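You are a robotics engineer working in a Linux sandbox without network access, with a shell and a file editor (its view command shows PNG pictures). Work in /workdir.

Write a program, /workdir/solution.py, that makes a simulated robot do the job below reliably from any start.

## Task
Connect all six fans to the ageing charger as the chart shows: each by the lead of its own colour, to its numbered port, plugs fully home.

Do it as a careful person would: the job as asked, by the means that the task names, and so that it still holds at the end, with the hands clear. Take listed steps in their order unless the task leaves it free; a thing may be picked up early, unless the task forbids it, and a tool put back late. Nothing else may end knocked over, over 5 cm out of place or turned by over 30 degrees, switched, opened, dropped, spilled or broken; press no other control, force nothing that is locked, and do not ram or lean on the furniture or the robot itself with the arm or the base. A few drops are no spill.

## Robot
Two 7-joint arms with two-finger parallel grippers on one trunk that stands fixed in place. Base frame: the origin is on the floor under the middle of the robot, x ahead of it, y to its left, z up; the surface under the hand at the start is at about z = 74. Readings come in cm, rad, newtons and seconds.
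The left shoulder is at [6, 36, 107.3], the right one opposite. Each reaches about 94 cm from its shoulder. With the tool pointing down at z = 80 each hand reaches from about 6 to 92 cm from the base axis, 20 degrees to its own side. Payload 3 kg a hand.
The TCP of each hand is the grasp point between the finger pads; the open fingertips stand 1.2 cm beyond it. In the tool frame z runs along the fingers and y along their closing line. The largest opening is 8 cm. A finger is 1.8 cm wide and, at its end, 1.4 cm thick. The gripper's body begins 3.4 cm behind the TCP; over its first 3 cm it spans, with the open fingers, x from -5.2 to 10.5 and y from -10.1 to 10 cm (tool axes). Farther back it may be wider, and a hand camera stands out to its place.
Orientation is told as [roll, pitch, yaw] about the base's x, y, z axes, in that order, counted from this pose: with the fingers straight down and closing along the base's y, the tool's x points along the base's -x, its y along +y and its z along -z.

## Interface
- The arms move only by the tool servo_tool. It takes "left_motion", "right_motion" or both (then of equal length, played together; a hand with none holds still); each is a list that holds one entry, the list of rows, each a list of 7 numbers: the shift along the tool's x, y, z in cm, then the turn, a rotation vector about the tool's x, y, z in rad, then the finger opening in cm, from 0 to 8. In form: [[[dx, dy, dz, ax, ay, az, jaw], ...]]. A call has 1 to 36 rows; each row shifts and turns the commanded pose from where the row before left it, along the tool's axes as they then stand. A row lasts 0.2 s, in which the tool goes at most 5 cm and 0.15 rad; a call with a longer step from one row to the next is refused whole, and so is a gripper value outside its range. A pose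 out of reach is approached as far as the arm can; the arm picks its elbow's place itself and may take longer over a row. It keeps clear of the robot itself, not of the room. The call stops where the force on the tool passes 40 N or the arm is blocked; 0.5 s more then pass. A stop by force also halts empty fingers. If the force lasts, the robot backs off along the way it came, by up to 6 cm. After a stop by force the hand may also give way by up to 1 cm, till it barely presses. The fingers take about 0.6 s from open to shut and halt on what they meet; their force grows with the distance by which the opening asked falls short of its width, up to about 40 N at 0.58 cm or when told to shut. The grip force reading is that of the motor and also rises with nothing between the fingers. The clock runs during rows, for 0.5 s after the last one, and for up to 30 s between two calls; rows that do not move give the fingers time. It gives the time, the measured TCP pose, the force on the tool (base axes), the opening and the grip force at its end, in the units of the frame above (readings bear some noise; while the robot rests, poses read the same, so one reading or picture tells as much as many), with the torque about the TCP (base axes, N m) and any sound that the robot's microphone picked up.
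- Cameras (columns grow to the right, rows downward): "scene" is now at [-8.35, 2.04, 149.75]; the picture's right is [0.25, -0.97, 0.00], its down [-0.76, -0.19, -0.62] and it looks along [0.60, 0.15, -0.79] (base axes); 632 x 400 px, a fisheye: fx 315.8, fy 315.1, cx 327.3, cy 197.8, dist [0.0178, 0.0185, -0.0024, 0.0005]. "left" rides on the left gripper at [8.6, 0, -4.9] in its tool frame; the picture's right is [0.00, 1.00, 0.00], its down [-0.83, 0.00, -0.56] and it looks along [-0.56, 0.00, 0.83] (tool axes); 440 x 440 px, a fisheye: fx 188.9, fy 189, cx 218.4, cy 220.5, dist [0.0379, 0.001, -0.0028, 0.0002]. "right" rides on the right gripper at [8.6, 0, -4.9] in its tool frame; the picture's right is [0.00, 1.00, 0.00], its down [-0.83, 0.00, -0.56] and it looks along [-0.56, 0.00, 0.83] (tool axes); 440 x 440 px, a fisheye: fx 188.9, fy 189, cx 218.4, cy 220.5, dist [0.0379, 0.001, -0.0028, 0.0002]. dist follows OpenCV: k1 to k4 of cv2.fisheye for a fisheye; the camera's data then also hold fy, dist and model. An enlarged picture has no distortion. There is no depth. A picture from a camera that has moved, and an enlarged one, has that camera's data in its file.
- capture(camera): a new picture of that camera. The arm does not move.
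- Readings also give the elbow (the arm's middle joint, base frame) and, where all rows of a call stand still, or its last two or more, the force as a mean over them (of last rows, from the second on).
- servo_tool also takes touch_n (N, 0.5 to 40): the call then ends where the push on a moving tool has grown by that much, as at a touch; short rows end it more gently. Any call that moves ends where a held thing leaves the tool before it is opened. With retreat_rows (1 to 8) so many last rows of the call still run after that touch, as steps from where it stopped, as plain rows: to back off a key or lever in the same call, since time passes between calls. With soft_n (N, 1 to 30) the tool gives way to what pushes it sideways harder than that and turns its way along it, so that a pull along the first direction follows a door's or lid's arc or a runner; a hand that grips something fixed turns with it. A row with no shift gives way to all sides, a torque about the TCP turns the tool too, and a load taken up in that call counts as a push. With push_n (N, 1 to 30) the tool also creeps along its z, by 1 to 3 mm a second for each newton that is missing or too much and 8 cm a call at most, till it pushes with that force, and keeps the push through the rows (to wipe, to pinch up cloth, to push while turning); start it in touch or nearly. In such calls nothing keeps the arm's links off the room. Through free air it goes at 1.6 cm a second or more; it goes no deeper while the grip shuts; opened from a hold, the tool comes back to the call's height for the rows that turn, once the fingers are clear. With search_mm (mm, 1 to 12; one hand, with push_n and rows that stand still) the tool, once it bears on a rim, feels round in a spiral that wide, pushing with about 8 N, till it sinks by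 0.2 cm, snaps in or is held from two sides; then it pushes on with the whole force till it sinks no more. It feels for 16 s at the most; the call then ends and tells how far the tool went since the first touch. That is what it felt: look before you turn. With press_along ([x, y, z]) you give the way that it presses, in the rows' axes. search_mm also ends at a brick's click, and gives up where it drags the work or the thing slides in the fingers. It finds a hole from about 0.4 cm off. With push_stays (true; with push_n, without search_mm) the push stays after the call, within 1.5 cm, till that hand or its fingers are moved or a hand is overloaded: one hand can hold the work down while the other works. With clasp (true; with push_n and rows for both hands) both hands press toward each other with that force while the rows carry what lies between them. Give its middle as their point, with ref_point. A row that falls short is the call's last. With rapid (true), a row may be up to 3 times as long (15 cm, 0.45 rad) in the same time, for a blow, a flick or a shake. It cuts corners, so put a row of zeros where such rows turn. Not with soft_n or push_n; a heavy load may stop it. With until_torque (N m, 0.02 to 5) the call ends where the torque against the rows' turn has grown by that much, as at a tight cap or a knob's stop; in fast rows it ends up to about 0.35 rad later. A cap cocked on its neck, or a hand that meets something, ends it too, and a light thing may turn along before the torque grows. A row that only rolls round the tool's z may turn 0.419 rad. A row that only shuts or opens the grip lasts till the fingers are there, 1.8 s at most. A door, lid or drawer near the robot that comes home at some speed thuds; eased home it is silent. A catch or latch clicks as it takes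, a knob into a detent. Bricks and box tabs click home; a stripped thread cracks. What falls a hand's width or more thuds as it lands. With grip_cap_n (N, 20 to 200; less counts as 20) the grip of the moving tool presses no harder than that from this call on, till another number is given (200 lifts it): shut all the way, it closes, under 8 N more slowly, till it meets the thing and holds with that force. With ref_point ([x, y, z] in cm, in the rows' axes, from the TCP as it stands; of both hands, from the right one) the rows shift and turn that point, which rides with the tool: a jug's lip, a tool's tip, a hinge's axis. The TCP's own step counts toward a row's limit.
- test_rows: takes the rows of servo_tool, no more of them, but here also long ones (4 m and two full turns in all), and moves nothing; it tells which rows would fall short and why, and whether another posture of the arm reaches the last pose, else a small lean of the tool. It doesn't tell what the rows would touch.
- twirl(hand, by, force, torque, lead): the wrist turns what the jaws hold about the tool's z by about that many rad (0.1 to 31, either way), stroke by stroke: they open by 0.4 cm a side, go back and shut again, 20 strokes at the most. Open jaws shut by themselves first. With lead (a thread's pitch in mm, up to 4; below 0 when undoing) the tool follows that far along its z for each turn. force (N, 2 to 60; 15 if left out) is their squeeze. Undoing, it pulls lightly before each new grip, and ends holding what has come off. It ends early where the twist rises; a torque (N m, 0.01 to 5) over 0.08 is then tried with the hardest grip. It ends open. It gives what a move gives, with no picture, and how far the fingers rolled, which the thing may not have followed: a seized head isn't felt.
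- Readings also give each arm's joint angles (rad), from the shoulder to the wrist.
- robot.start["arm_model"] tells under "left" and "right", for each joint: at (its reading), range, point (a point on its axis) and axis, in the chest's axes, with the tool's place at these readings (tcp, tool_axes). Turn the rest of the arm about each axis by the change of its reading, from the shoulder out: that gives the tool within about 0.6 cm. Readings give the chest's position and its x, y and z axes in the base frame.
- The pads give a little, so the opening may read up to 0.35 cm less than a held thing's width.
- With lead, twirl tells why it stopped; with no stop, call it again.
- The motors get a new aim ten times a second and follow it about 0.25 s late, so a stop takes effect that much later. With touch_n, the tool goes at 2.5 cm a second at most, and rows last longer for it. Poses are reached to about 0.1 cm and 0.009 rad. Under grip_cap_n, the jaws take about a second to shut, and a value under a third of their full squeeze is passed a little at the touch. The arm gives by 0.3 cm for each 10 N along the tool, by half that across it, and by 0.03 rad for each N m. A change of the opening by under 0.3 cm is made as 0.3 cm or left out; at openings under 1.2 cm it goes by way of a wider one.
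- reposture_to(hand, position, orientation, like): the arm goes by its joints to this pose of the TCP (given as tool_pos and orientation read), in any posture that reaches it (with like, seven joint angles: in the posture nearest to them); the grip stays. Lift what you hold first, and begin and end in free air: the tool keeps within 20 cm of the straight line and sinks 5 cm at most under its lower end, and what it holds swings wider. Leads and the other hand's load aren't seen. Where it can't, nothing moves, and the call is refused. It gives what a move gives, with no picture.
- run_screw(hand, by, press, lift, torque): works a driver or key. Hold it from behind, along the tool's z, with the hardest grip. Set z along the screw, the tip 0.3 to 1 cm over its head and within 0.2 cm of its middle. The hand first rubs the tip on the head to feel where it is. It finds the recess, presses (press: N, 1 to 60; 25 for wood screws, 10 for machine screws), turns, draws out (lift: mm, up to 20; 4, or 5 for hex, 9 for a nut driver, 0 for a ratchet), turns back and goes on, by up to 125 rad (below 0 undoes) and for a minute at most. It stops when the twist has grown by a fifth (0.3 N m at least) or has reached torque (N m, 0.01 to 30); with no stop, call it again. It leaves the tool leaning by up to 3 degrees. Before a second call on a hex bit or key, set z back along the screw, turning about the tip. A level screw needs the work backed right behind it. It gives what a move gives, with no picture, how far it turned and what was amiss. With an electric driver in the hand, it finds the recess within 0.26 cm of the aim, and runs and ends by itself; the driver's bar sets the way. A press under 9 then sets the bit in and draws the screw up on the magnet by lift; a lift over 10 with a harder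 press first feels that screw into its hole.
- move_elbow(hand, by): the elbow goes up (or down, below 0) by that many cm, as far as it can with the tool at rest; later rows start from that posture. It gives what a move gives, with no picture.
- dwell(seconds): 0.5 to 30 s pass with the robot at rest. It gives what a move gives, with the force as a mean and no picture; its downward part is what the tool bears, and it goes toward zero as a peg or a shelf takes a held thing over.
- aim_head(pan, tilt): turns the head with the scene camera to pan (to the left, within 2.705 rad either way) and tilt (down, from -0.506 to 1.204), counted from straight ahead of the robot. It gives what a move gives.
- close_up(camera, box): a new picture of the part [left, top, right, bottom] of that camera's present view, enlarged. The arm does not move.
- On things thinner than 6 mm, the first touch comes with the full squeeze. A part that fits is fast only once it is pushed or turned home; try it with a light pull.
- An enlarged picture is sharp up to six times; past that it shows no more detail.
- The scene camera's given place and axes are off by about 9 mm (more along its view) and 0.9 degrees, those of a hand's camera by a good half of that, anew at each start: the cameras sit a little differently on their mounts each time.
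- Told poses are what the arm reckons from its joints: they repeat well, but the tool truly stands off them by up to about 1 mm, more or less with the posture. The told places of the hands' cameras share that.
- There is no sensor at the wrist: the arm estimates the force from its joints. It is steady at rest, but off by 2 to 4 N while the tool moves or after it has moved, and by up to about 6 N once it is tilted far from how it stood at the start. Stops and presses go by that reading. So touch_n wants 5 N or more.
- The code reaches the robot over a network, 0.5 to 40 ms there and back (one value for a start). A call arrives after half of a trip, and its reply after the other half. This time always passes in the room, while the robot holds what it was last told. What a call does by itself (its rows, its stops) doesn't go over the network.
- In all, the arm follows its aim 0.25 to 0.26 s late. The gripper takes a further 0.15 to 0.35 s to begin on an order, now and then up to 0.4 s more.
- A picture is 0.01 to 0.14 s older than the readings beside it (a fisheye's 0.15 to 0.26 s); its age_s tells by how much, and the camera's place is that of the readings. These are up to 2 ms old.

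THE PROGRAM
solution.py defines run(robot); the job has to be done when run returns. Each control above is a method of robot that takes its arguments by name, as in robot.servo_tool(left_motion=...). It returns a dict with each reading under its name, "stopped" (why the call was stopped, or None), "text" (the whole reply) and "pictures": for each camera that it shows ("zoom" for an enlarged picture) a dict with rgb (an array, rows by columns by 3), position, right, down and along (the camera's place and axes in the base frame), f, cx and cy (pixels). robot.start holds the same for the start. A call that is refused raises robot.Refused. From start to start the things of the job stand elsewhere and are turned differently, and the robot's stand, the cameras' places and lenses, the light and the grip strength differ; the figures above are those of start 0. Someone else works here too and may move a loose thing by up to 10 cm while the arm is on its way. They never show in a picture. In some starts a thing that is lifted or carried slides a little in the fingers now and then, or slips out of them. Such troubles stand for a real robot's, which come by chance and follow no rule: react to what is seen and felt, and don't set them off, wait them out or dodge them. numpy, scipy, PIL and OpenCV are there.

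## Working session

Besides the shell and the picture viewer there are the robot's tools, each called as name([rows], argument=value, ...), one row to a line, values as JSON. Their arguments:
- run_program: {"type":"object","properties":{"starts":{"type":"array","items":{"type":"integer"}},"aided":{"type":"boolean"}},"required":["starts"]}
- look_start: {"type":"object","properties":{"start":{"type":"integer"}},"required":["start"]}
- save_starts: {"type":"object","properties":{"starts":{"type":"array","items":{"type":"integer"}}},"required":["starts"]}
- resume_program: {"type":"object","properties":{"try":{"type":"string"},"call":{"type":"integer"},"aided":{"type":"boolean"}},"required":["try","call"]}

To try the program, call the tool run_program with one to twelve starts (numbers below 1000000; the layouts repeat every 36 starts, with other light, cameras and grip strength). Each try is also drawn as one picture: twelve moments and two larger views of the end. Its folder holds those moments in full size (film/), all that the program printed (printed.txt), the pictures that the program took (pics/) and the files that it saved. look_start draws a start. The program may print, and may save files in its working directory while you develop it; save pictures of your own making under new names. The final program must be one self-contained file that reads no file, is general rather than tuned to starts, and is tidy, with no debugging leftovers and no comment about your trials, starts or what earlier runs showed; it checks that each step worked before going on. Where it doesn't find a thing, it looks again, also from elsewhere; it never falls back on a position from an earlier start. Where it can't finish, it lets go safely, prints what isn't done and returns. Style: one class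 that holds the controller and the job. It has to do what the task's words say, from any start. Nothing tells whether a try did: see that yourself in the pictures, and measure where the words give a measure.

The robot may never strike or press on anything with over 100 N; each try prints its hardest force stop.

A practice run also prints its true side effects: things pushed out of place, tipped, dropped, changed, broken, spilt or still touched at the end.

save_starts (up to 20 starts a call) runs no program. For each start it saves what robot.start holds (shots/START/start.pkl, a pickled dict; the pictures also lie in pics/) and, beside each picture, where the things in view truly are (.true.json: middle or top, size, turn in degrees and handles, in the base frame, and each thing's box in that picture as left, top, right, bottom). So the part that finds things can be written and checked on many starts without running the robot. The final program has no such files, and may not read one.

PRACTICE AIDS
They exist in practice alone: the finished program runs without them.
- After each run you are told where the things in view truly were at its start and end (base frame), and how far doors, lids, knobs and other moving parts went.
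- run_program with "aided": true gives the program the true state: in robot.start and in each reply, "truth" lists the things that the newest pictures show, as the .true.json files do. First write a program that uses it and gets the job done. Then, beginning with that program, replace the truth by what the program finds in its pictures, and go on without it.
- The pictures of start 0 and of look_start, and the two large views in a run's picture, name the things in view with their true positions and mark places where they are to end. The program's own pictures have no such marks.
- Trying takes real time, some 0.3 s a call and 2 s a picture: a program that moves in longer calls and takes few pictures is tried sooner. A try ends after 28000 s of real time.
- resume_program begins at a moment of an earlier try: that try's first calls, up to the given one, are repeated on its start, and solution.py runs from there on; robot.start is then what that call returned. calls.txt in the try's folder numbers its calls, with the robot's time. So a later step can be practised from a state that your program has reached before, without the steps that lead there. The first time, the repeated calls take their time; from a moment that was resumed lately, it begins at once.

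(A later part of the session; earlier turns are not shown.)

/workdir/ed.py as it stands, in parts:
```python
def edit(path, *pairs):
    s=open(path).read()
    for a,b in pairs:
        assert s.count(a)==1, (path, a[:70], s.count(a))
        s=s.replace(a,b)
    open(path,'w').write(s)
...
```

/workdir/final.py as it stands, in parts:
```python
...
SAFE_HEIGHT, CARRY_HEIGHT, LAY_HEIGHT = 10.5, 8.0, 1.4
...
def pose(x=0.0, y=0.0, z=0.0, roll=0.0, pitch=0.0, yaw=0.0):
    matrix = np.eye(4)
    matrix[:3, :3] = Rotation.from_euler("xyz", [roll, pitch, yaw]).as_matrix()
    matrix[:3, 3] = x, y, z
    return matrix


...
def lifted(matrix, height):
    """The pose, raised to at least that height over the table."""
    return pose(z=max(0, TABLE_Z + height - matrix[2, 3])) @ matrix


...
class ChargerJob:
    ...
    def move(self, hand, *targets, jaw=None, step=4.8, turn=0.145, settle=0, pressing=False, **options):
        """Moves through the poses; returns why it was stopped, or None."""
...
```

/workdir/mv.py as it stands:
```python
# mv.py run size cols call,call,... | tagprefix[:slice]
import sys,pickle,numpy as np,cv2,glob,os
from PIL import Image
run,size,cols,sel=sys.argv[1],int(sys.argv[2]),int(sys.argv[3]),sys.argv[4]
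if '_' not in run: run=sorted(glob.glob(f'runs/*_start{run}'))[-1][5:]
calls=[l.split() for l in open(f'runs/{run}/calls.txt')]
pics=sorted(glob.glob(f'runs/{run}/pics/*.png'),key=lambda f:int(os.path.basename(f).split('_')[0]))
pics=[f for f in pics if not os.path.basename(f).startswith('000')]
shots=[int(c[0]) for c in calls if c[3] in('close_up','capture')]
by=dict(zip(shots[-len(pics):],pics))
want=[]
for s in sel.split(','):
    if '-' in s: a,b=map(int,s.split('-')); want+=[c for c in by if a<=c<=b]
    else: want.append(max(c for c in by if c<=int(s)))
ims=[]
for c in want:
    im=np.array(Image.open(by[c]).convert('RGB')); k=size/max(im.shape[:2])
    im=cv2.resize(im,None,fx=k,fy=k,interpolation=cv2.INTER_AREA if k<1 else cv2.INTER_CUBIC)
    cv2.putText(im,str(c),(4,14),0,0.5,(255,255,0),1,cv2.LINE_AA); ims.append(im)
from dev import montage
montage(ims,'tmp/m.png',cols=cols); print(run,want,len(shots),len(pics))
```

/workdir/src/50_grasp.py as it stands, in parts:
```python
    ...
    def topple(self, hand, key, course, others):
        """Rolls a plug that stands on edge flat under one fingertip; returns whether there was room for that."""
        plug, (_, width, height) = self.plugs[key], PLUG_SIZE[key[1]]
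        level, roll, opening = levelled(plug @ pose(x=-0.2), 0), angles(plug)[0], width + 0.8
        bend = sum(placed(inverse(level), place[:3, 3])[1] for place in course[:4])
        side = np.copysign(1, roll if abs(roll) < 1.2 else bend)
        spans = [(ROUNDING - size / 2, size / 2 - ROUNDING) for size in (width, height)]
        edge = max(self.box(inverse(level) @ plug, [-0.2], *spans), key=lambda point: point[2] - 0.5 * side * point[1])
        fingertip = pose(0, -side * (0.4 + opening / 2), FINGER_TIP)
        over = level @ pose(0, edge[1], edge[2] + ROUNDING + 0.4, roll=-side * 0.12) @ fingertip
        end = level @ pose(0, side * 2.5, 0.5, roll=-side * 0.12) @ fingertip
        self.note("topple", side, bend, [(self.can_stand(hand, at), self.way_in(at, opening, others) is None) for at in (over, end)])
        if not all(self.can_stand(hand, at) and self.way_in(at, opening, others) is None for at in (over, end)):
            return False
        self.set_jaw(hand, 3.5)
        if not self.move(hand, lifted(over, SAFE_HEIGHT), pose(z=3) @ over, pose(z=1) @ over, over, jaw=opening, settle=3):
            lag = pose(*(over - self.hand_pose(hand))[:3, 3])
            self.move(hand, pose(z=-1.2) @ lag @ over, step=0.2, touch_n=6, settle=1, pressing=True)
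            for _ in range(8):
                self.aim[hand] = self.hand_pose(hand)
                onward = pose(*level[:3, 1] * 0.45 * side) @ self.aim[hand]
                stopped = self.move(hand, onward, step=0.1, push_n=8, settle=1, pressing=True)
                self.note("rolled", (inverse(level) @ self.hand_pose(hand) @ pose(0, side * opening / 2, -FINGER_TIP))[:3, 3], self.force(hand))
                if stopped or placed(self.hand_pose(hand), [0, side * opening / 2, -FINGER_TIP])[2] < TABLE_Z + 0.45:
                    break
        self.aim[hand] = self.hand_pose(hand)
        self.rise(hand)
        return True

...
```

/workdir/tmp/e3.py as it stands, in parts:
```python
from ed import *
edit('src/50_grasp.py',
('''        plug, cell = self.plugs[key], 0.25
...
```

View /workdir/tmp/m.png

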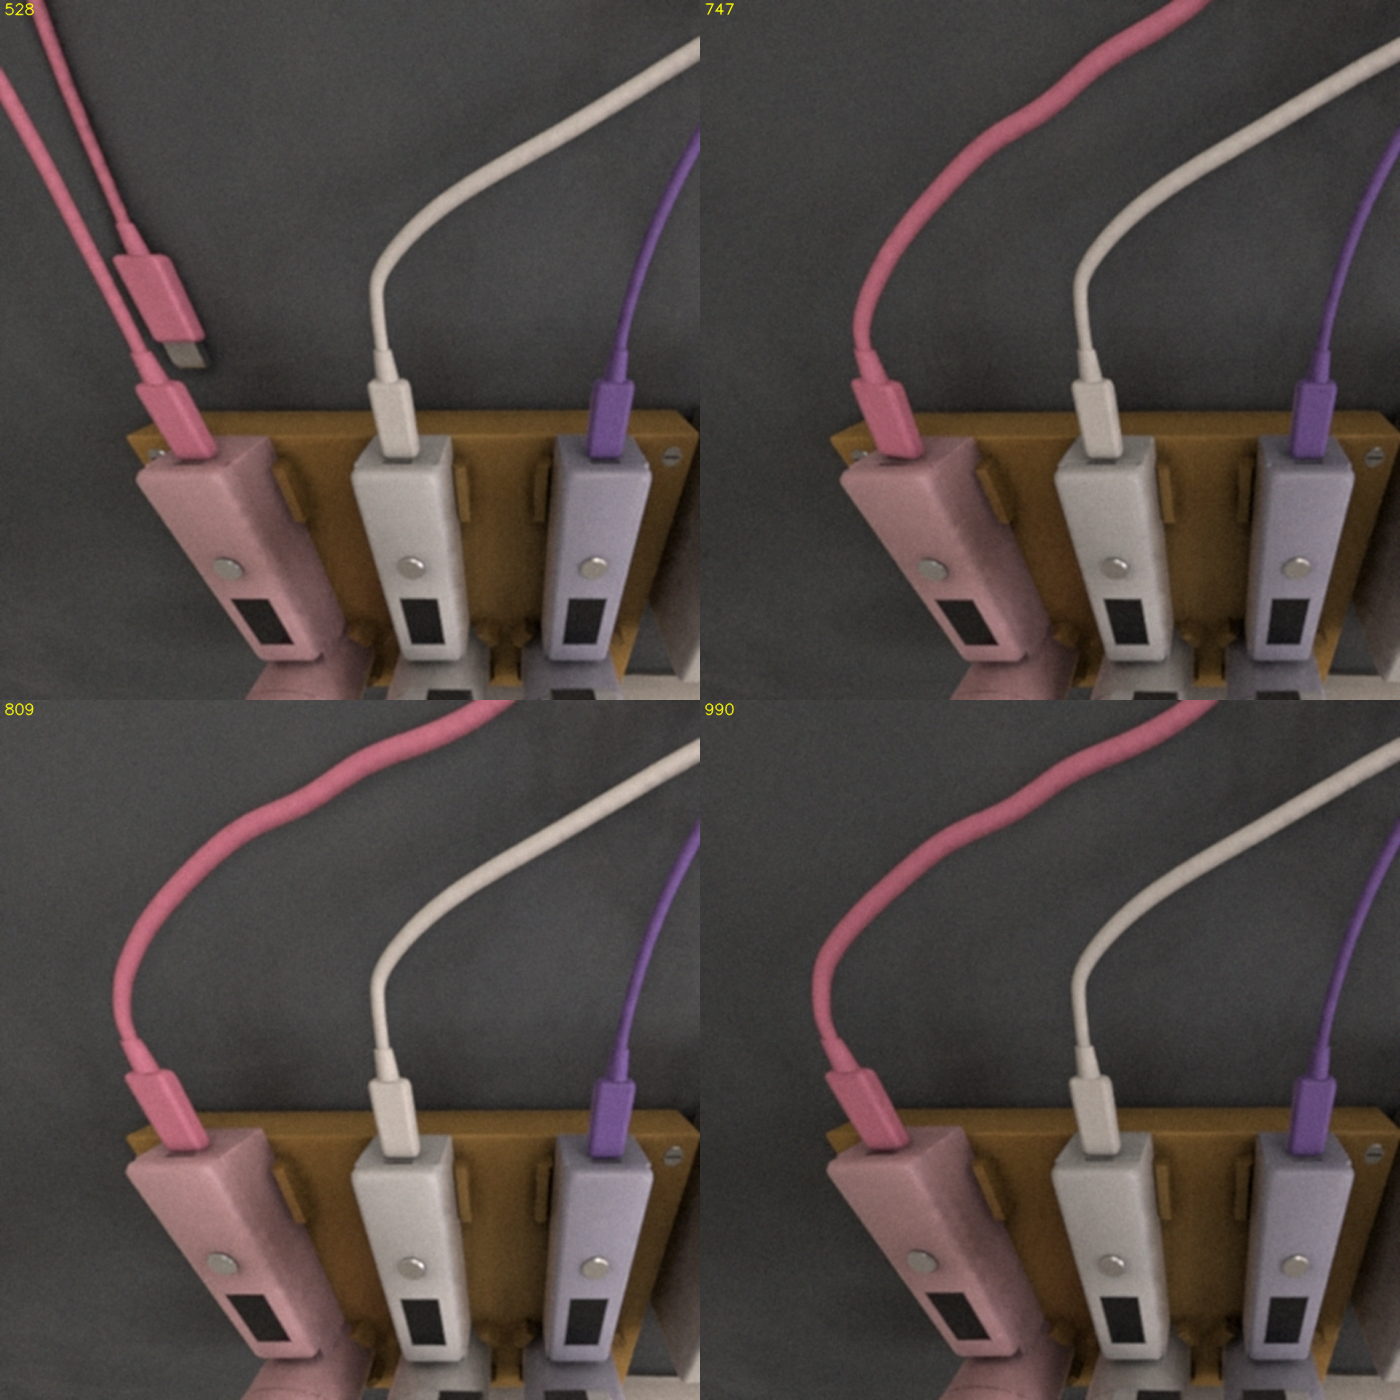

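```bash
cd /workdir && for d in runs/0{37,38,42,44,45,61,68}_start*; do echo -n "$(basename $d): "; grep pressing $d/notes.txt | cut -d' ' -f4- | sort | uniq -c | awk '$1>=2{printf "%s %s%s  ",$1,$2,$3}'; echo; done | grep "(" ; echo; for r in 586 622 658; do grep -A14 " topple " runs/068_start$r/notes.txt | grep "topple\|rolled\|inspect\|stopped" | cut -c1-170; echo; done
```

```text
037_start41: 2 ('white','wide')  
061_start406: 2 ('white','wide')  
068_start586: 2 ('white','wide')  

422 #340 topple -1.0 -2.469 [(np.True_, True), (False, True)]
453 #361 inspect ('green', 'wide') left 0.924 [-11.146  11.823   1.415] [-1.262  0.416  1.253]
453 #361 topple -1.0 -1.585 [(np.True_, True), (False, False)]
486 #382 inspect ('white', 'wide') left 0.782 [ -7.924 -10.418   0.427] [ 0.087 -0.003  0.532]
707 #548 topple -1.0 -2.148 [(np.True_, True), (np.True_, True)]
715 #551 stopped stopped in row 7 ( touch 6
717 #552 rolled [0.026 0.115 1.656] [ 0.6 -0.9  7.7]
718 #553 rolled [ 0.033 -0.379  1.676] [0.5 0.4 7.6]
720 #554 rolled [ 0.024 -1.008  1.488] [3.  0.5 5.5]
722 #555 rolled [-0.031 -1.059  0.163] [-1.  -0.6  3.5]
733 #565 inspect ('green', 'wide') right 1.0 [-14.758  20.978   1.181] [-0.941  0.235  1.505]
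862 #652 topple -1.0 1.098 [(np.True_, True), (np.True_, False)]
896 #673 inspect ('green', 'wide') right 1.0 [-21.856  25.667   0.787] [-1.535 -0.009  1.604]
896 #673 topple 1.0 0.222 [(np.True_, True), (np.True_, True)]
904 #676 stopped stopped in row 4 ( touch 6
906 #677 rolled [ 0.04  -0.453  1.704] [ 3.6 -0.1  8.8]
907 #678 rolled [0.04  0.09  1.786] [2.6 0.3 9.4]
909 #679 rolled [0.075 0.691 1.678] [-1.4 -1.1  8.6]
911 #680 rolled [0.035 1.05  0.886] [ 0.4 -0.6  0.1]
913 #681 rolled [0.066 1.238 0.835] [ 2.5 -2.1  7.9]
914 #682 rolled [-0.035  1.873  0.166] [-0.8 -0.9  0.8]
926 #692 inspect ('green', 'wide') right 0.996 [-21.699  25.206   0.796] [-1.539 -0.006  1.595]
961 #715 topple -1.0 -0.553 [(np.True_, True), (np.True_, True)]
970 #718 stopped stopped in row 6 ( touch 6
971 #719 rolled [-0.005  0.23   1.713] [-1.8 -3.6  8.6]
973 #720 rolled [ 0.077 -0.297  1.706] [-1.1  0.1  6.4]
975 #721 rolled [ 0.089 -0.921  1.618] [2.1 1.7 5.8]
976 #722 rolled [ 0.106 -1.12   0.826] [ 0.6 -0.2  7.9]
978 #723 rolled [ 0.163 -1.614  0.836] [2.7 2.  7.2]
980 #724 rolled [ 0.001 -1.867  0.147] [-2.9 -4.2 10.6]
992 #734 inspect ('green', 'wide') right 0.991 [-19.926  27.8     0.749] [0.015 0.272 1.971]

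430 #342 topple -1.0 -1.893 [(np.True_, True), (False, True)]
461 #363 inspect ('green', 'wide') left 0.952 [-11.144  12.551   1.244] [-1.563  0.348  1.199]
461 #363 topple -1.0 -1.966 [(np.True_, True), (False, False)]
647 #504 topple -1.0 -1.994 [(np.True_, True), (False, True)]
680 #525 inspect ('blue', 'wide') right 0.897 [-5.894 21.972  0.42 ] [ 0.054  0.024 -0.446]
835 #633 topple -1.0 -3.195 [(np.True_, True), (np.True_, True)]
843 #636 stopped stopped in row 5 ( touch 6
845 #637 rolled [0.157 0.143 1.778] [-2.9 -2.6 10.3]
847 #638 rolled [ 0.123 -0.441  1.78 ] [-0.3  0.6  7.6]
848 #639 rolled [ 0.143 -1.021  1.58 ] [ 1.9 -2.4  7.6]
850 #640 rolled [ 0.029 -1.193  0.938] [-1.3 -2.6  6.2]
852 #641 rolled [ 0.129 -1.712  0.93 ] [ 0.4 -3.1  7.9]
854 #642 rolled [ 0.114 -2.035  0.384] [ 0.  -0.7  1.3]
865 #652 inspect ('green', 'wide') right 0.987 [-21.307  26.059   0.814] [-0.698 -0.003  1.691]

735 #572 topple 1.0 2.625 [(np.True_, True), (np.True_, True)]
742 #575 stopped stopped in row 5 ( touch 6
744 #576 rolled [ 0.03  -0.314  1.756] [-2.6  2.   8.6]
746 #577 rolled [0.048 0.334 1.798] [-1.1  3.6  8.4]
747 #578 rolled [0.05  0.894 1.66 ] [1.9 0.9 5.5]
749 #579 rolled [-0.032  1.052  0.903] [0.  2.4 2.3]
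751 #580 rolled [0.042 1.555 0.917] [0.3 2.7 7.1]
752 #581 rolled [-0.005  1.898  0.185] [-0.4  2.6  2.5]
763 #591 inspect ('green', 'wide') left 0.996 [-21.765   3.485   0.893] [ 1.005  0.006 -1.231]
```

```bash
cd /workdir && python3 mkfinal.py && awk 'length>120{print FILENAME": "FNR": "length}' final.py; python3 -m pyflakes final.py 2>&1 | head; python3 -m pycodestyle --max-line-length=120 final.py 2>&1 | head
```

```text
const INTER_AREA
const MORPH_CLOSE
const INTER_LINEAR
const TM_CCORR
const TCP
1475 lines; longest 123 ; over 130: 0
final.py: 1004: 123
python3.13: No module named pyflakes
python3.13: No module named pycodestyle
```

```bash
cd /workdir && cat > tmp/e4.py <<'EOF'
from ed import *
edit('src/50_grasp.py',
('''        if not self.move(hand, lifted(over, SAFE_HEIGHT), pose(z=3) @ over, pose(z=1) @ over, over, jaw=opening, settle=3):
''','''        way = lifted(over, SAFE_HEIGHT), pose(z=3) @ over, pose(z=1) @ over, over
        if not self.move(hand, *way, jaw=opening, settle=3):
'''))
EOF
PYTHONPATH=$PYTHONPATH:. python3 tmp/e4.py && python3 mkfinal.py && cp final.py solution.py && cp -r src tmp/src_v12 && cp final.py tmp/final_v12.py && grep -n "#" solution.py | cut -c1-150 && tail -12 solution.py
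```

```text
const INTER_AREA
const TCP
const INTER_LINEAR
const MORPH_CLOSE
const TM_CCORR
1476 lines; longest 120 ; over 130: 0
18:# The robot
26:# The leads: the wide plug goes into the charger, the narrow one into the fan
35:# The bench, in its own axes, and the chart's digits as 5 x 8 patterns of ink
47:# Looking: the head's (pan, tilt), a hand camera's (distance, bearing, elevation), and labels of pixels
55:# Handling: heights over the table, grips, the (roll, height) that tips a cable off a finger, and patience
129:    # ---------------------------------------------------------------- arms
252:    # ---------------------------------------------------------------- cameras
317:    # ---------------------------------------------------------------- the bench
516:    # ---------------------------------------------------------------- loose plugs
686:    # ---------------------------------------------------------------- a plug's exact pose
818:    # ---------------------------------------------------------------- what lies round a plug
874:    # ---------------------------------------------------------------- picking up and laying down
1151:    # ---------------------------------------------------------------- plugging in
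1333:    # ---------------------------------------------------------------- the job
                if any(self.attempts[key] < ATTEMPTS for key in self.unfinished()):
                    self.guarded(self.work)
        if self.active:
            self.guarded(functools.partial(self.park, self.active))
        for colour, kind in self.unfinished():
            print(f"Not done: the {colour} lead is not fully home in {'the charger' if kind == 'wide' else 'its fan'}.")
        if not self.unfinished():
            print("All six fans are connected as the chart shows.")


def run(robot):
    ChargerJob(robot).run()
```

run_program(starts=[26,27,28,29,30,31,32,33,34,35])

```text
start 26: the program ran to its end; ended at 642 s after 489 calls; force stops 0; side effects: none; picture: runs/069_start26/film.png
truly, at the start (base frame, cm): blue charge lead middle [58.2, 12.0, 74.2]; blue wide plug middle [71.9, 9.4, 74.4], turned -92.0 degrees; blue narrow plug middle [72.1, 13.4, 74.4], turned -92.0 degrees; yellow charge lead middle [52.0, -0.7, 74.2]; yellow wide plug middle [65.8, -2.5, 74.4], turned -89.0 degrees; yellow narrow plug middle [65.7, 1.5, 74.4], turned -89.0 degrees; green charge lead middle [55.4, -13.2, 74.2]; green wide plug middle [69.3, -12.4, 74.4], turned -78.0 degrees; green narrow plug middle [68.5, -8.4, 74.4], turned -78.0 degrees; purple charge lead middle [58.0, -19.8, 74.2]; purple wide plug middle [71.4, -19.6, 74.4], turned -88.0 degrees; purple narrow plug middle [71.6, -23.6, 74.4], turned -88.0 degrees; white charge lead middle [51.7, -24.0, 74.2]; white wide plug middle [65.6, -24.9, 74.4], turned -102.0 degrees; white narrow plug middle [64.7, -28.8, 74.4], turned -102.0 degrees; pink charge lead middle [52.1, -44.0, 74.2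]
truly, at the end (base frame, cm): blue charge lead middle [64.6, 3.7, 76.1]; blue wide plug middle [76.7, -8.5, 77.9], turned -90.0 degrees; blue narrow plug middle [76.9, 15.5, 79.0], turned -90.0 degrees; yellow charge lead middle [64.6, -3.2, 76.0]; yellow wide plug middle [76.7, -14.6, 78.0], turned -87.0 degrees; yellow narrow plug middle [76.9, 8.5, 79.0], turned -90.0 degrees; green charge lead middle [64.8, -4.3, 75.9]; green wide plug middle [76.7, -5.4, 78.0], turned -93.0 degrees; green narrow plug middle [76.9, 1.6, 79.0], turned -90.0 degrees; purple charge lead middle [63.6, -24.4, 75.7]; purple wide plug middle [76.7, -20.5, 78.0], turned -90.0 degrees; purple narrow plug middle [76.9, -27.5, 79.0], turned -90.0 degrees; white charge lead middle [64.5, -23.1, 76.1]; white wide plug middle [76.8, -11.5, 78.0], turned -90.0 degrees; white narrow plug middle [76.9, -34.4, 79.0], turned -90.0 degrees; pink charge lead middle [64.7, -29.8, 76.1]
All six fans are connected as the chart shows.

start 27: the program ran to its end; ended at 578 s after 455 calls; force stops 0; side effects: none; picture: runs/069_start27/film.png
truly, at the start (base frame, cm): blue charge lead middle [51.0, -0.5, 74.3]; blue wide plug middle [64.7, -1.8, 74.4], turned -92.0 degrees; blue narrow plug middle [64.8, 1.4, 74.4], turned -83.0 degrees; yellow charge lead middle [57.4, 4.0, 74.2]; yellow wide plug middle [71.3, 4.7, 74.4], turned -79.0 degrees; yellow narrow plug middle [70.5, 8.6, 74.4], turned -79.0 degrees; green charge lead middle [53.0, -5.3, 74.2]; green wide plug middle [66.6, -10.1, 74.4], turned -102.0 degrees; green narrow plug middle [66.3, -6.1, 74.4], turned -99.0 degrees; purple charge lead middle [54.3, -18.6, 74.2]; purple wide plug middle [68.0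, -16.0, 74.4], turned -87.0 degrees; purple narrow plug middle [68.1, -20.0, 74.4], turned -87.0 degrees; white charge lead middle [56.7, -32.0, 74.2]; white wide plug middle [70.1, -28.1, 74.4], turned -82.0 degrees; white narrow plug middle [70.5, -32.0, 74.4], turned -84.0 degrees; pink charge lead middle [56.2, -35.6, 74.4]
truly, at the end (base frame, cm): blue charge lead middle [64.7, 2.1, 76.2]; blue wide plug middle [76.7, -8.5, 78.0], turned -90.0 degrees; blue narrow plug middle [76.9, 15.4, 79.0], turned -90.0 degrees; yellow charge lead middle [64.7, -1.8, 76.2]; yellow wide plug middle [76.7, -14.5, 78.0], turned -91.0 degrees; yellow narrow plug middle [76.9, 8.5, 79.0], turned -90.0 degrees; green charge lead middle [63.5, -1.3, 75.8]; green wide plug middle [76.7, -5.4, 78.0], turned -94.0 degrees; green narrow plug middle [76.9, 1.4, 79.0], turned -90.0 degrees; purple charge lead middle [63.5, -25.0, 75.7]; purple wide plug middle [76.7, -20.6, 78.0], turned -87.0 degrees; purple narrow plug middle [76.9, -27.5, 79.0], turned -90.0 degrees; white charge lead middle [64.6, -22.9, 76.0]; white wide plug middle [76.7, -11.4, 78.0], turned -94.0 degrees; white narrow plug middle [76.9, -34.6, 79.0], turned -90.0 degrees; pink charge lead middle [64.7, -29.8, 76.1]
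All six fans are connected as the chart shows.

start 28: the program ran to its end; ended at 682 s after 567 calls; force stops 0; side effects: none; picture: runs/069_start28/film.png
truly, at the start (base frame, cm): blue charge lead middle [38.7, 33.7, 74.2]; blue wide plug middle [52.2, 30.1, 74.4], turned -96.0 degrees; blue narrow plug middle [52.6, 34.1, 74.4], turned -96.0 degrees; yellow charge lead middle [37.9, 15.8, 74.2]; yellow wide plug middle [51.7, 18.4, 74.4], turned -78.0 degrees; yellow narrow plug middle [50.0, 22.2, 74.4], turned -78.0 degrees; green charge lead middle [38.9, 16.1, 74.4]; green wide plug middle [51.0, 9.3, 74.4], turned -110.0 degrees; green narrow plug middle [52.3, 12.9, 74.4], turned -107.0 degrees; purple charge lead middle [43.8, 4.2, 74.4]; purple wide plug middle [57.4, 8.2, 74.4], turned -105.0 degrees; purple narrow plug middle [56.3, 4.4, 74.4], turned -105.0 degrees; white charge lead middle [44.8, 2.7, 74.2]; white wide plug middle [57.8, -2.2, 74.4], turned -119.0 degrees; white narrow plug middle [55.8, -5.7, 74.4], turned -119.0 degrees; pink charge lead middle [35.7, -18.6, 74.2]
truly, at the end (base frame, cm): blue charge lead middle [45.1, 36.7, 75.3]; blue wide plug middle [52.3, 30.1, 74.4], turned -93.0 degrees; blue narrow plug middle [61.9, 35.5, 79.0], turned -90.0 degrees; yellow charge lead middle [52.1, 20.8, 76.7]; yellow wide plug middle [61.7, 5.5, 77.9], turned -90.0 degrees; yellow narrow plug middle [61.9, 28.5, 79.0], turned -90.0 degrees; green charge lead middle [48.8, 19.5, 75.8]; green wide plug middle [61.8, 14.5, 78.0], turned -90.0 degrees; green narrow plug middle [61.9, 21.4, 79.0], turned -90.0 degrees; purple charge lead middle [49.7, -7.2, 76.0]; purple wide plug middle [61.7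, -0.5, 78.1], turned -90.0 degrees; purple narrow plug middle [61.9, -7.5, 79.0], turned -90.0 degrees; white charge lead middle [49.5, -3.2, 76.1]; white wide plug middle [61.8, 8.5, 78.0], turned -90.0 degrees; white narrow plug middle [61.9, -14.5, 79.0], turned -90.0 degrees; pink charge lead middle [49.7, -9.6, 76.2]
Not done: the blue lead is not fully home in the charger.

start 29: the program ran to its end; ended at 530 s after 406 calls; force stops 0; side effects: none; picture: runs/069_start29/film.png
truly, at the start (base frame, cm): blue charge lead middle [53.4, 27.2, 74.2]; blue wide plug middle [67.1, 24.6, 74.4], turned -92.0 degrees; blue narrow plug middle [67.3, 28.6, 74.4], turned -92.0 degrees; yellow charge lead middle [48.8, 16.7, 74.2]; yellow wide plug middle [60.4, 9.1, 74.4], turned -115.0 degrees; yellow narrow plug middle [62.1, 12.7, 74.4], turned -115.0 degrees; green charge lead middle [54.5, 8.6, 74.3]; green wide plug middle [67.5, 4.2, 74.4], turned -100.0 degrees; green narrow plug middle [68.1, 8.1, 74.4], turned -100.0 degrees; purple charge lead middle [50.4, 2.1, 74.2]; purple wide plug middle [63.6, -2.3, 74.4], turned -117.0 degrees; purple narrow plug middle [61.8, -5.9, 74.4], turned -117.0 degrees; white charge lead middle [50.5, -20.6, 74.2]; white wide plug middle [64.3, -18.4, 74.4], turned -88.0 degrees; white narrow plug middle [64.1, -22.1, 74.4], turned -93.0 degrees; pink charge lead middle [44.7, -25.3, 74.3]
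truly, at the end (base frame, cm): blue charge lead middle [59.7, 14.2, 76.0]; blue wide plug middle [71.7, 1.5, 78.0], turned -92.0 degrees; blue narrow plug middle [71.9, 25.6, 79.0], turned -90.0 degrees; yellow charge lead middle [59.6, 7.0, 76.0]; yellow wide plug middle [71.7, -4.6, 78.0], turned -87.0 degrees; yellow narrow plug middle [71.9, 18.5, 79.0], turned -90.0 degrees; green charge lead middle [58.7, 9.9, 75.9]; green wide plug middle [71.7, 4.6, 78.0], turned -94.0 degrees; green narrow plug middle [71.9, 11.5, 78.9], turned -90.0 degrees; purple charge lead middle [58.4, -14.5, 75.8]; purple wide plug middle [71.7, -10.6, 78.0], turned -88.0 degrees; purple narrow plug middle [71.9, -17.5, 79.0], turned -90.0 degrees; white charge lead middle [59.7, -14.5, 76.3]; white wide plug middle [71.8, -1.5, 78.0], turned -90.0 degrees; white narrow plug middle [71.9, -24.5, 79.0], turned -90.0 degrees; pink charge lead middle [59.7, -18.4, 76.3]
All six fans are connected as the chart shows.

start 30: the program ran to its end; ended at 577 s after 446 calls; force stops 0; side effects: none; picture: runs/069_start30/film.png
truly, at the start (base frame, cm): blue charge lead middle [53.0, 12.9, 74.2]; blue wide plug middle [66.8, 10.6, 74.4], turned -91.0 degrees; blue narrow plug middle [66.8, 14.6, 74.4], turned -91.0 degrees; yellow charge lead middle [51.1, -0.3, 74.2]; yellow wide plug middle [64.8, -3.1, 74.4], turned -93.0 degrees; yellow narrow plug middle [65.0, 0.9, 74.4], turned -93.0 degrees; green charge lead middle [55.9, -10.2, 74.2]; green wide plug middle [69.7, -11.3, 74.4], turned -86.0 degrees; green narrow plug middle [69.4, -7.3, 74.4], turned -86.0 degrees; purple charge lead middle [59.3, -16.6, 74.2]; purple wide plug middle [73.2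, -16.0, 74.4], turned -96.0 degrees; purple narrow plug middle [72.8, -19.9, 74.4], turned -96.0 degrees; white charge lead middle [59.0, -28.9, 74.2]; white wide plug middle [72.9, -27.7, 74.4], turned -94.0 degrees; white narrow plug middle [72.6, -31.7, 74.4], turned -94.0 degrees; pink charge lead middle [53.0, -35.9, 74.2]
truly, at the end (base frame, cm): blue charge lead middle [64.6, 3.7, 76.2]; blue wide plug middle [76.8, -8.5, 78.0], turned -90.0 degrees; blue narrow plug middle [76.9, 15.5, 79.0], turned -90.0 degrees; yellow charge lead middle [64.6, -3.1, 76.0]; yellow wide plug middle [76.7, -14.6, 78.0], turned -87.0 degrees; yellow narrow plug middle [76.9, 8.5, 79.0], turned -90.0 degrees; green charge lead middle [63.6, -0.5, 75.8]; green wide plug middle [76.7, -5.5, 78.0], turned -90.0 degrees; green narrow plug middle [76.9, 1.5, 79.0], turned -90.0 degrees; purple charge lead middle [63.7, -23.4, 75.6]; purple wide plug middle [76.7, -20.6, 78.0], turned -86.0 degrees; purple narrow plug middle [76.9, -27.4, 79.0], turned -90.0 degrees; white charge lead middle [64.8, -24.4, 76.1]; white wide plug middle [76.7, -11.5, 78.0], turned -89.0 degrees; white narrow plug middle [76.9, -34.5, 79.0], turned -90.0 degrees; pink charge lead middle [64.7, -28.5, 76.2]
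All six fans are connected as the chart shows.

start 31: the program ran to its end; ended at 754 s after 563 calls; force stops 0; side effects: none; picture: runs/069_start31/film.png
truly, at the start (base frame, cm): blue charge lead middle [45.1, 18.1, 74.2]; blue wide plug middle [59.0, 19.2, 74.4], turned -77.0 degrees; blue narrow plug middle [58.1, 23.1, 74.4], turned -77.0 degrees; yellow charge lead middle [56.0, 15.2, 74.3]; yellow wide plug middle [69.2, 16.4, 74.4], turned -89.0 degrees; yellow narrow plug middle [69.2, 20.4, 74.4], turned -89.0 degrees; green charge lead middle [53.6, 9.1, 74.2]; green wide plug middle [65.9, 2.7, 74.4], turned -109.0 degrees; green narrow plug middle [67.2, 6.5, 74.4], turned -109.0 degrees; purple charge lead middle [49.0, -1.8, 74.2]; purple wide plug middle [62.9, -3.2, 74.4], turned -104.0 degrees; purple narrow plug middle [61.9, -7.1, 74.4], turned -104.0 degrees; white charge lead middle [47.2, -15.9, 74.2]; white wide plug middle [60.9, -13.7, 74.4], turned -89.0 degrees; white narrow plug middle [60.9, -17.7, 74.4], turned -89.0 degrees; pink charge lead middle [55.1, -33.2, 74.2]
truly, at the end (base frame, cm): blue charge lead middle [59.7, 14.0, 75.8]; blue wide plug middle [71.8, 1.5, 78.0], turned -90.0 degrees; blue narrow plug middle [71.9, 25.5, 78.9], turned -90.0 degrees; yellow charge lead middle [59.4, 6.7, 76.2]; yellow wide plug middle [71.7, -4.5, 77.9], turned -90.0 degrees; yellow narrow plug middle [71.9, 18.5, 79.0], turned -90.0 degrees; green charge lead middle [58.5, 7.2, 75.7]; green wide plug middle [71.7, 4.5, 78.0], turned -90.0 degrees; green narrow plug middle [71.9, 11.5, 79.0], turned -90.0 degrees; purple charge lead middle [58.4, -14.1, 75.8]; purple wide plug middle [71.7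, -10.5, 77.9], turned -90.0 degrees; purple narrow plug middle [71.9, -17.5, 79.0], turned -90.0 degrees; white charge lead middle [59.6, -13.3, 75.9]; white wide plug middle [71.7, -1.5, 77.9], turned -90.0 degrees; white narrow plug middle [71.9, -24.5, 79.0], turned -90.0 degrees; pink charge lead middle [59.7, -19.8, 76.1]
All six fans are connected as the chart shows.

start 32: the program ran to its end; ended at 716 s after 549 calls; force stops 0; side effects: none; picture: runs/069_start32/film.png
truly, at the start (base frame, cm): blue charge lead middle [52.0, 31.4, 74.2]; blue wide plug middle [65.8, 29.4, 74.4], turned -90.0 degrees; blue narrow plug middle [65.8, 33.4, 74.4], turned -90.0 degrees; yellow charge lead middle [50.9, 10.4, 74.2]; yellow wide plug middle [64.1, 14.8, 74.4], turned -63.0 degrees; yellow narrow plug middle [62.3, 18.4, 74.4], turned -63.0 degrees; green charge lead middle [49.7, -2.2, 74.3]; green wide plug middle [62.5, 3.0, 74.4], turned -64.0 degrees; green narrow plug middle [60.6, 6.4, 74.4], turned -59.0 degrees; purple charge lead middle [50.2, -6.1, 74.4]; purple wide plug middle [64.2, -3.7, 74.4], turned -90.0 degrees; purple narrow plug middle [63.7, -7.7, 74.4], turned -86.0 degrees; white charge lead middle [49.8, -11.8, 74.3]; white wide plug middle [63.7, -12.0, 74.4], turned -100.0 degrees; white narrow plug middle [63.1, -16.0, 74.4], turned -100.0 degrees; pink charge lead middle [47.3, -26.4, 74.2]
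truly, at the end (base frame, cm): blue charge lead middle [59.6, 18.8, 76.1]; blue wide plug middle [71.8, 6.5, 78.0], turned -90.0 degrees; blue narrow plug middle [71.9, 30.5, 79.0], turned -90.0 degrees; yellow charge lead middle [59.6, 12.1, 76.0]; yellow wide plug middle [71.7, 0.5, 78.0], turned -90.0 degrees; yellow narrow plug middle [71.9, 23.5, 79.0], turned -89.0 degrees; green charge lead middle [62.2, 5.5, 76.1]; green wide plug middle [71.7, 9.5, 78.0], turned -92.0 degrees; green narrow plug middle [71.9, 16.4, 79.0], turned -89.0 degrees; purple charge lead middle [61.9, -2.2, 76.2]; purple wide plug middle [71.8, -5.5, 78.0], turned -90.0 degrees; purple narrow plug middle [71.9, -12.4, 79.0], turned -91.0 degrees; white charge lead middle [60.4, -7.3, 76.1]; white wide plug middle [71.7, 3.6, 78.0], turned -93.0 degrees; white narrow plug middle [71.9, -19.4, 79.0], turned -90.0 degrees; pink charge lead middle [59.7, -14.8, 76.1]
All six fans are connected as the chart shows.

start 33: the program ran to its end; ended at 965 s after 703 calls; force stops 0; side effects: none; picture: runs/069_start33/film.png
truly, at the start (base frame, cm): blue charge lead middle [48.3, 28.9, 74.4]; blue wide plug middle [62.3, 28.2, 74.4], turned -84.0 degrees; blue narrow plug middle [61.7, 32.1, 74.4], turned -84.0 degrees; yellow charge lead middle [44.5, 26.2, 74.2]; yellow wide plug middle [55.2, 17.3, 74.4], turned -123.0 degrees; yellow narrow plug middle [57.3, 20.7, 74.4], turned -123.0 degrees; green charge lead middle [50.5, 16.3, 74.4]; green wide plug middle [62.9, 10.4, 74.4], turned -107.0 degrees; green narrow plug middle [64.0, 14.3, 74.4], turned -107.0 degrees; purple charge lead middle [50.6, 9.3, 74.2]; purple wide plug middle [63.7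, 4.6, 74.4], turned -118.0 degrees; purple narrow plug middle [61.8, 1.1, 74.4], turned -118.0 degrees; white charge lead middle [42.3, -10.8, 74.2]; white wide plug middle [56.2, -9.6, 74.4], turned -94.0 degrees; white narrow plug middle [55.9, -13.6, 74.4], turned -94.0 degrees; pink charge lead middle [50.3, -26.3, 74.2]
truly, at the end (base frame, cm): blue charge lead middle [57.7, 17.5, 77.0]; blue wide plug middle [66.8, 6.5, 78.0], turned -90.0 degrees; blue narrow plug middle [66.9, 30.5, 79.0], turned -90.0 degrees; yellow charge lead middle [55.6, 15.2, 75.8]; yellow wide plug middle [66.7, 0.5, 78.0], turned -90.0 degrees; yellow narrow plug middle [66.9, 23.5, 79.0], turned -90.0 degrees; green charge lead middle [53.9, 12.7, 75.9]; green wide plug middle [66.7, 9.6, 78.0], turned -93.0 degrees; green narrow plug middle [66.9, 16.4, 79.0], turned -90.0 degrees; purple charge lead middle [54.7, -6.8, 75.8]; purple wide plug middle [66.7, -5.6, 78.0], turned -86.0 degrees; purple narrow plug middle [66.9, -12.5, 79.0], turned -91.0 degrees; white charge lead middle [54.5, -8.2, 75.9]; white wide plug middle [66.7, 3.5, 77.9], turned -90.0 degrees; white narrow plug middle [66.9, -19.5, 79.0], turned -90.0 degrees; pink charge lead middle [54.8, -15.3, 76.0]
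All six fans are connected as the chart shows.

start 34: the program ran to its end; ended at 732 s after 569 calls; force stops 0; side effects: none; picture: runs/069_start34/film.png
truly, at the start (base frame, cm): blue charge lead middle [40.1, 25.2, 74.3]; blue wide plug middle [52.6, 19.8, 74.4], turned -110.0 degrees; blue narrow plug middle [54.2, 23.4, 74.4], turned -104.0 degrees; yellow charge lead middle [42.9, 18.3, 74.2]; yellow wide plug middle [53.8, 9.4, 74.4], turned -121.0 degrees; yellow narrow plug middle [55.5, 13.1, 74.4], turned -121.0 degrees; green charge lead middle [41.1, 1.7, 74.3]; green wide plug middle [55.0, 1.3, 74.4], turned -85.0 degrees; green narrow plug middle [54.4, 5.5, 74.4], turned -89.0 degrees; purple charge lead middle [44.6, -1.0, 74.2]; purple wide plug middle [56.6, -7.9, 74.4], turned -128.0 degrees; purple narrow plug middle [54.1, -11.0, 74.4], turned -129.0 degrees; white charge lead middle [42.2, -12.0, 74.2]; white wide plug middle [55.3, -16.8, 74.4], turned -119.0 degrees; white narrow plug middle [53.4, -20.3, 74.4], turned -119.0 degrees; pink charge lead middle [32.7, -27.6, 74.1]
truly, at the end (base frame, cm): blue charge lead middle [50.0, 12.1, 76.2]; blue wide plug middle [61.7, 1.5, 77.9], turned -90.0 degrees; blue narrow plug middle [61.9, 25.4, 79.0], turned -90.0 degrees; yellow charge lead middle [50.0, 8.7, 76.0]; yellow wide plug middle [61.7, -4.5, 77.9], turned -90.0 degrees; yellow narrow plug middle [61.9, 18.5, 79.0], turned -90.0 degrees; green charge lead middle [50.8, 2.4, 75.8]; green wide plug middle [61.7, 4.6, 78.0], turned -93.0 degrees; green narrow plug middle [61.9, 11.5, 79.0], turned -90.0 degrees; purple charge lead middle [51.8, -7.6, 75.8]; purple wide plug middle [61.7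, -10.6, 78.0], turned -86.0 degrees; purple narrow plug middle [61.9, -17.5, 79.0], turned -90.0 degrees; white charge lead middle [50.1, -12.6, 75.6]; white wide plug middle [61.7, -1.6, 77.8], turned -90.0 degrees; white narrow plug middle [61.9, -24.5, 79.0], turned -90.0 degrees; pink charge lead middle [49.7, -19.8, 76.1]
All six fans are connected as the chart shows.

start 35: the program ran to its end; ended at 641 s after 506 calls; force stops 0; side effects: none; picture: runs/069_start35/film.png
truly, at the start (base frame, cm): blue charge lead middle [50.4, 18.9, 74.2]; blue wide plug middle [63.3, 13.4, 74.4], turned -105.0 degrees; blue narrow plug middle [64.3, 17.3, 74.4], turned -105.0 degrees; yellow charge lead middle [51.0, 11.5, 74.2]; yellow wide plug middle [62.6, 3.7, 74.4], turned -116.0 degrees; yellow narrow plug middle [64.3, 7.3, 74.4], turned -116.0 degrees; green charge lead middle [48.9, -3.7, 74.2]; green wide plug middle [62.5, -6.3, 74.4], turned -92.0 degrees; green narrow plug middle [62.7, -2.3, 74.4], turned -92.0 degrees; purple charge lead middle [48.9, -14.4, 74.2]; purple wide plug middle [62.4, -11.3, 74.4], turned -85.0 degrees; purple narrow plug middle [62.7, -15.3, 74.4], turned -85.0 degrees; white charge lead middle [48.0, -22.8, 74.2]; white wide plug middle [61.4, -19.0, 74.4], turned -83.0 degrees; white narrow plug middle [61.9, -23.0, 74.4], turned -83.0 degrees; pink charge lead middle [52.6, -37.5, 74.2]
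truly, at the end (base frame, cm): blue charge lead middle [59.6, 8.8, 76.2]; blue wide plug middle [71.8, -3.5, 78.0], turned -90.0 degrees; blue narrow plug middle [71.9, 20.5, 79.0], turned -90.0 degrees; yellow charge lead middle [59.6, 2.3, 76.0]; yellow wide plug middle [71.7, -9.5, 78.0], turned -90.0 degrees; yellow narrow plug middle [71.9, 13.4, 79.0], turned -90.0 degrees; green charge lead middle [58.4, 3.2, 75.8]; green wide plug middle [71.7, -0.5, 78.0], turned -90.0 degrees; green narrow plug middle [71.9, 6.5, 79.0], turned -90.0 degrees; purple charge lead middle [58.8, -21.6, 75.8]; purple wide plug middle [71.7, -15.5, 78.0], turned -89.0 degrees; purple narrow plug middle [71.9, -22.5, 79.0], turned -90.0 degrees; white charge lead middle [59.6, -18.0, 75.9]; white wide plug middle [71.7, -6.5, 78.0], turned -91.0 degrees; white narrow plug middle [71.9, -29.6, 79.0], turned -90.0 degrees; pink charge lead middle [59.7, -24.7, 76.3]
All six fans are connected as the chart shows.
```

View /workdir/runs/069_start28/film.png

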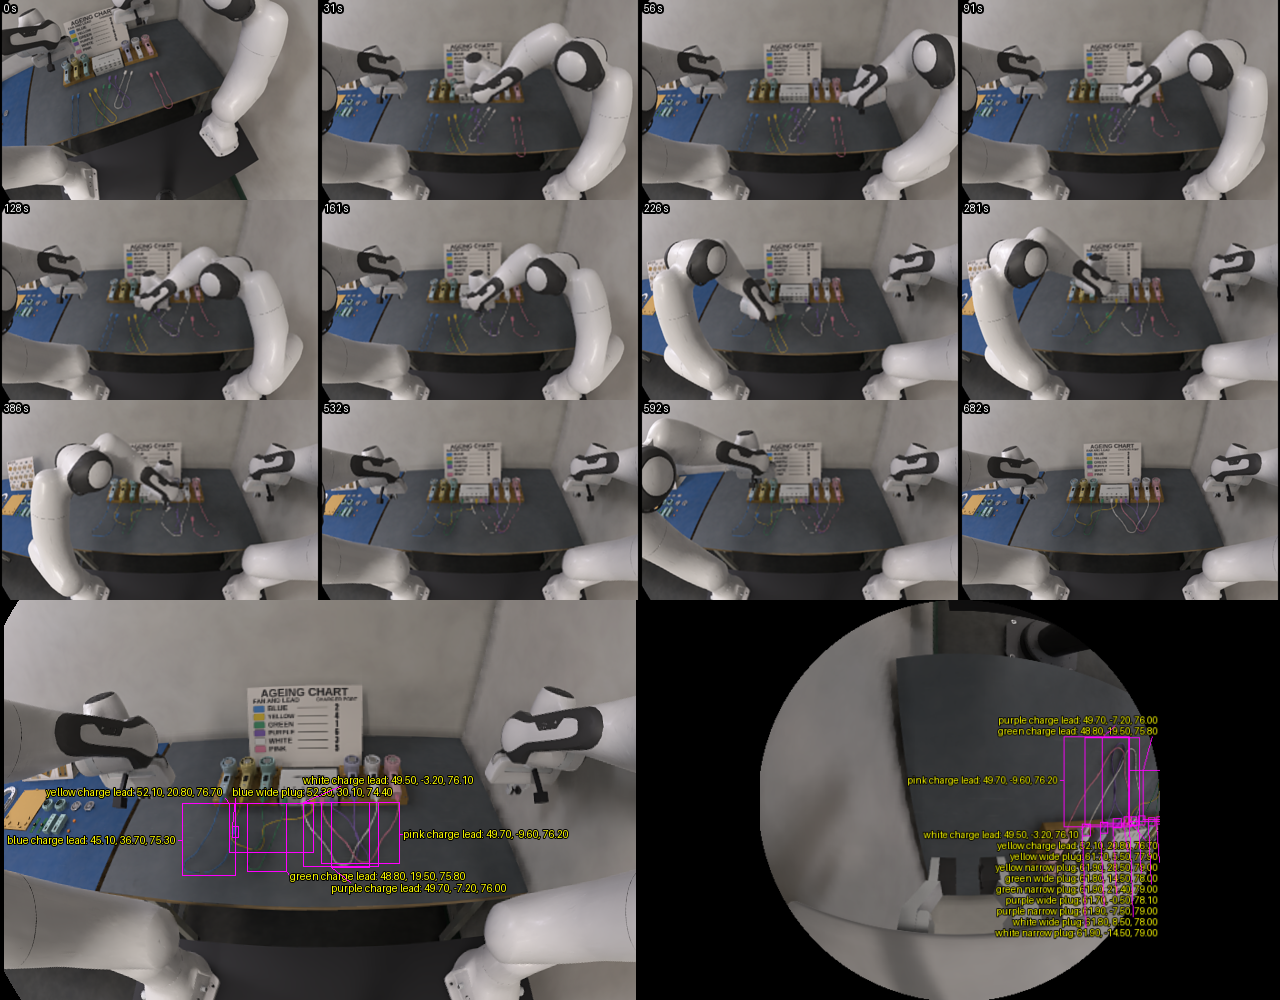

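```bash
cd /workdir; cat runs/069_start28/printed.txt; awk '{print $1,$2,$4}' runs/069_start28/calls.txt | tail -140 | tr '\n' ';'
```

```text
Not done: the blue lead is not fully home in the charger.
428 523.5 servo_tool;429 524.6 servo_tool;430 525.7 servo_tool;431 526.8 servo_tool;432 527.9 servo_tool;433 527.9 close_up;434 531.8 servo_tool;435 534.5 servo_tool;436 534.5 close_up;437 536.5 servo_tool;438 536.5 close_up;439 538.8 servo_tool;440 538.8 close_up;441 538.9 close_up;442 541.3 servo_tool;443 541.3 close_up;444 543.1 servo_tool;445 543.1 close_up;446 545.4 servo_tool;447 545.4 close_up;448 545.4 close_up;449 547.8 servo_tool;450 547.8 close_up;451 549.7 servo_tool;452 549.7 close_up;453 551.9 servo_tool;454 551.9 close_up;455 552.0 close_up;456 554.2 servo_tool;457 554.2 close_up;458 556.3 servo_tool;459 556.3 close_up;460 558.5 servo_tool;461 558.5 close_up;462 558.6 close_up;463 561.2 servo_tool;464 561.2 close_up;465 563.3 servo_tool;466 563.3 close_up;467 565.5 servo_tool;468 565.5 close_up;469 565.6 close_up;470 568.1 servo_tool;471 568.1 close_up;472 569.9 servo_tool;473 569.9 close_up;474 572.1 servo_tool;475 572.2 close_up;476 572.2 close_up;477 574.7 servo_tool;478 574.7 close_up;479 576.5 servo_tool;480 576.5 close_up;481 578.8 servo_tool;482 578.8 close_up;483 578.9 close_up;484 581.1 servo_tool;485 581.1 close_up;486 583.2 servo_tool;487 583.2 close_up;488 585.4 servo_tool;489 585.4 close_up;490 585.5 close_up;491 588.1 servo_tool;492 588.1 close_up;493 590.2 servo_tool;494 590.2 close_up;495 592.4 servo_tool;496 592.4 close_up;497 592.5 close_up;498 595.0 servo_tool;499 595.0 close_up;500 596.8 servo_tool;501 596.8 close_up;502 599.0 servo_tool;503 599.0 close_up;504 599.1 close_up;505 601.6 servo_tool;506 601.6 close_up;507 603.4 servo_tool;508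 603.4 close_up;509 605.7 servo_tool;510 605.7 close_up;511 605.7 close_up;512 608.0 servo_tool;513 608.0 close_up;514 610.0 servo_tool;515 610.0 close_up;516 612.2 servo_tool;517 612.2 close_up;518 612.3 close_up;519 615.0 servo_tool;520 615.0 close_up;521 616.9 servo_tool;522 616.9 close_up;523 619.8 servo_tool;524 619.8 close_up;525 621.7 servo_tool;526 621.7 close_up;527 624.2 servo_tool;528 624.2 close_up;529 626.1 servo_tool;530 626.1 close_up;531 629.8 servo_tool;532 632.9 servo_tool;533 632.9 close_up;534 634.8 servo_tool;535 634.8 close_up;536 638.5 servo_tool;537 641.7 servo_tool;538 643.9 servo_tool;539 645.0 servo_tool;540 646.0 servo_tool;541 648.0 servo_tool;542 649.1 servo_tool;543 650.2 servo_tool;544 651.3 servo_tool;545 652.2 servo_tool;546 653.3 servo_tool;547 654.2 servo_tool;548 655.3 servo_tool;549 655.3 close_up;550 658.0 servo_tool;551 658.0 close_up;552 659.9 servo_tool;553 659.9 close_up;554 662.8 servo_tool;555 662.8 close_up;556 664.7 servo_tool;557 664.7 close_up;558 667.2 servo_tool;559 667.2 close_up;560 669.1 servo_tool;561 669.1 close_up;562 672.8 servo_tool;563 675.9 servo_tool;564 675.9 close_up;565 677.8 servo_tool;566 677.8 close_up;567 681.5 servo_tool;
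```

```bash
cd /workdir && python3 mv.py 069_start28 400 4 436-455
```

```text
069_start28 [436, 438, 440, 441, 443, 445, 447, 448, 450, 452, 454, 455] 177 177
```

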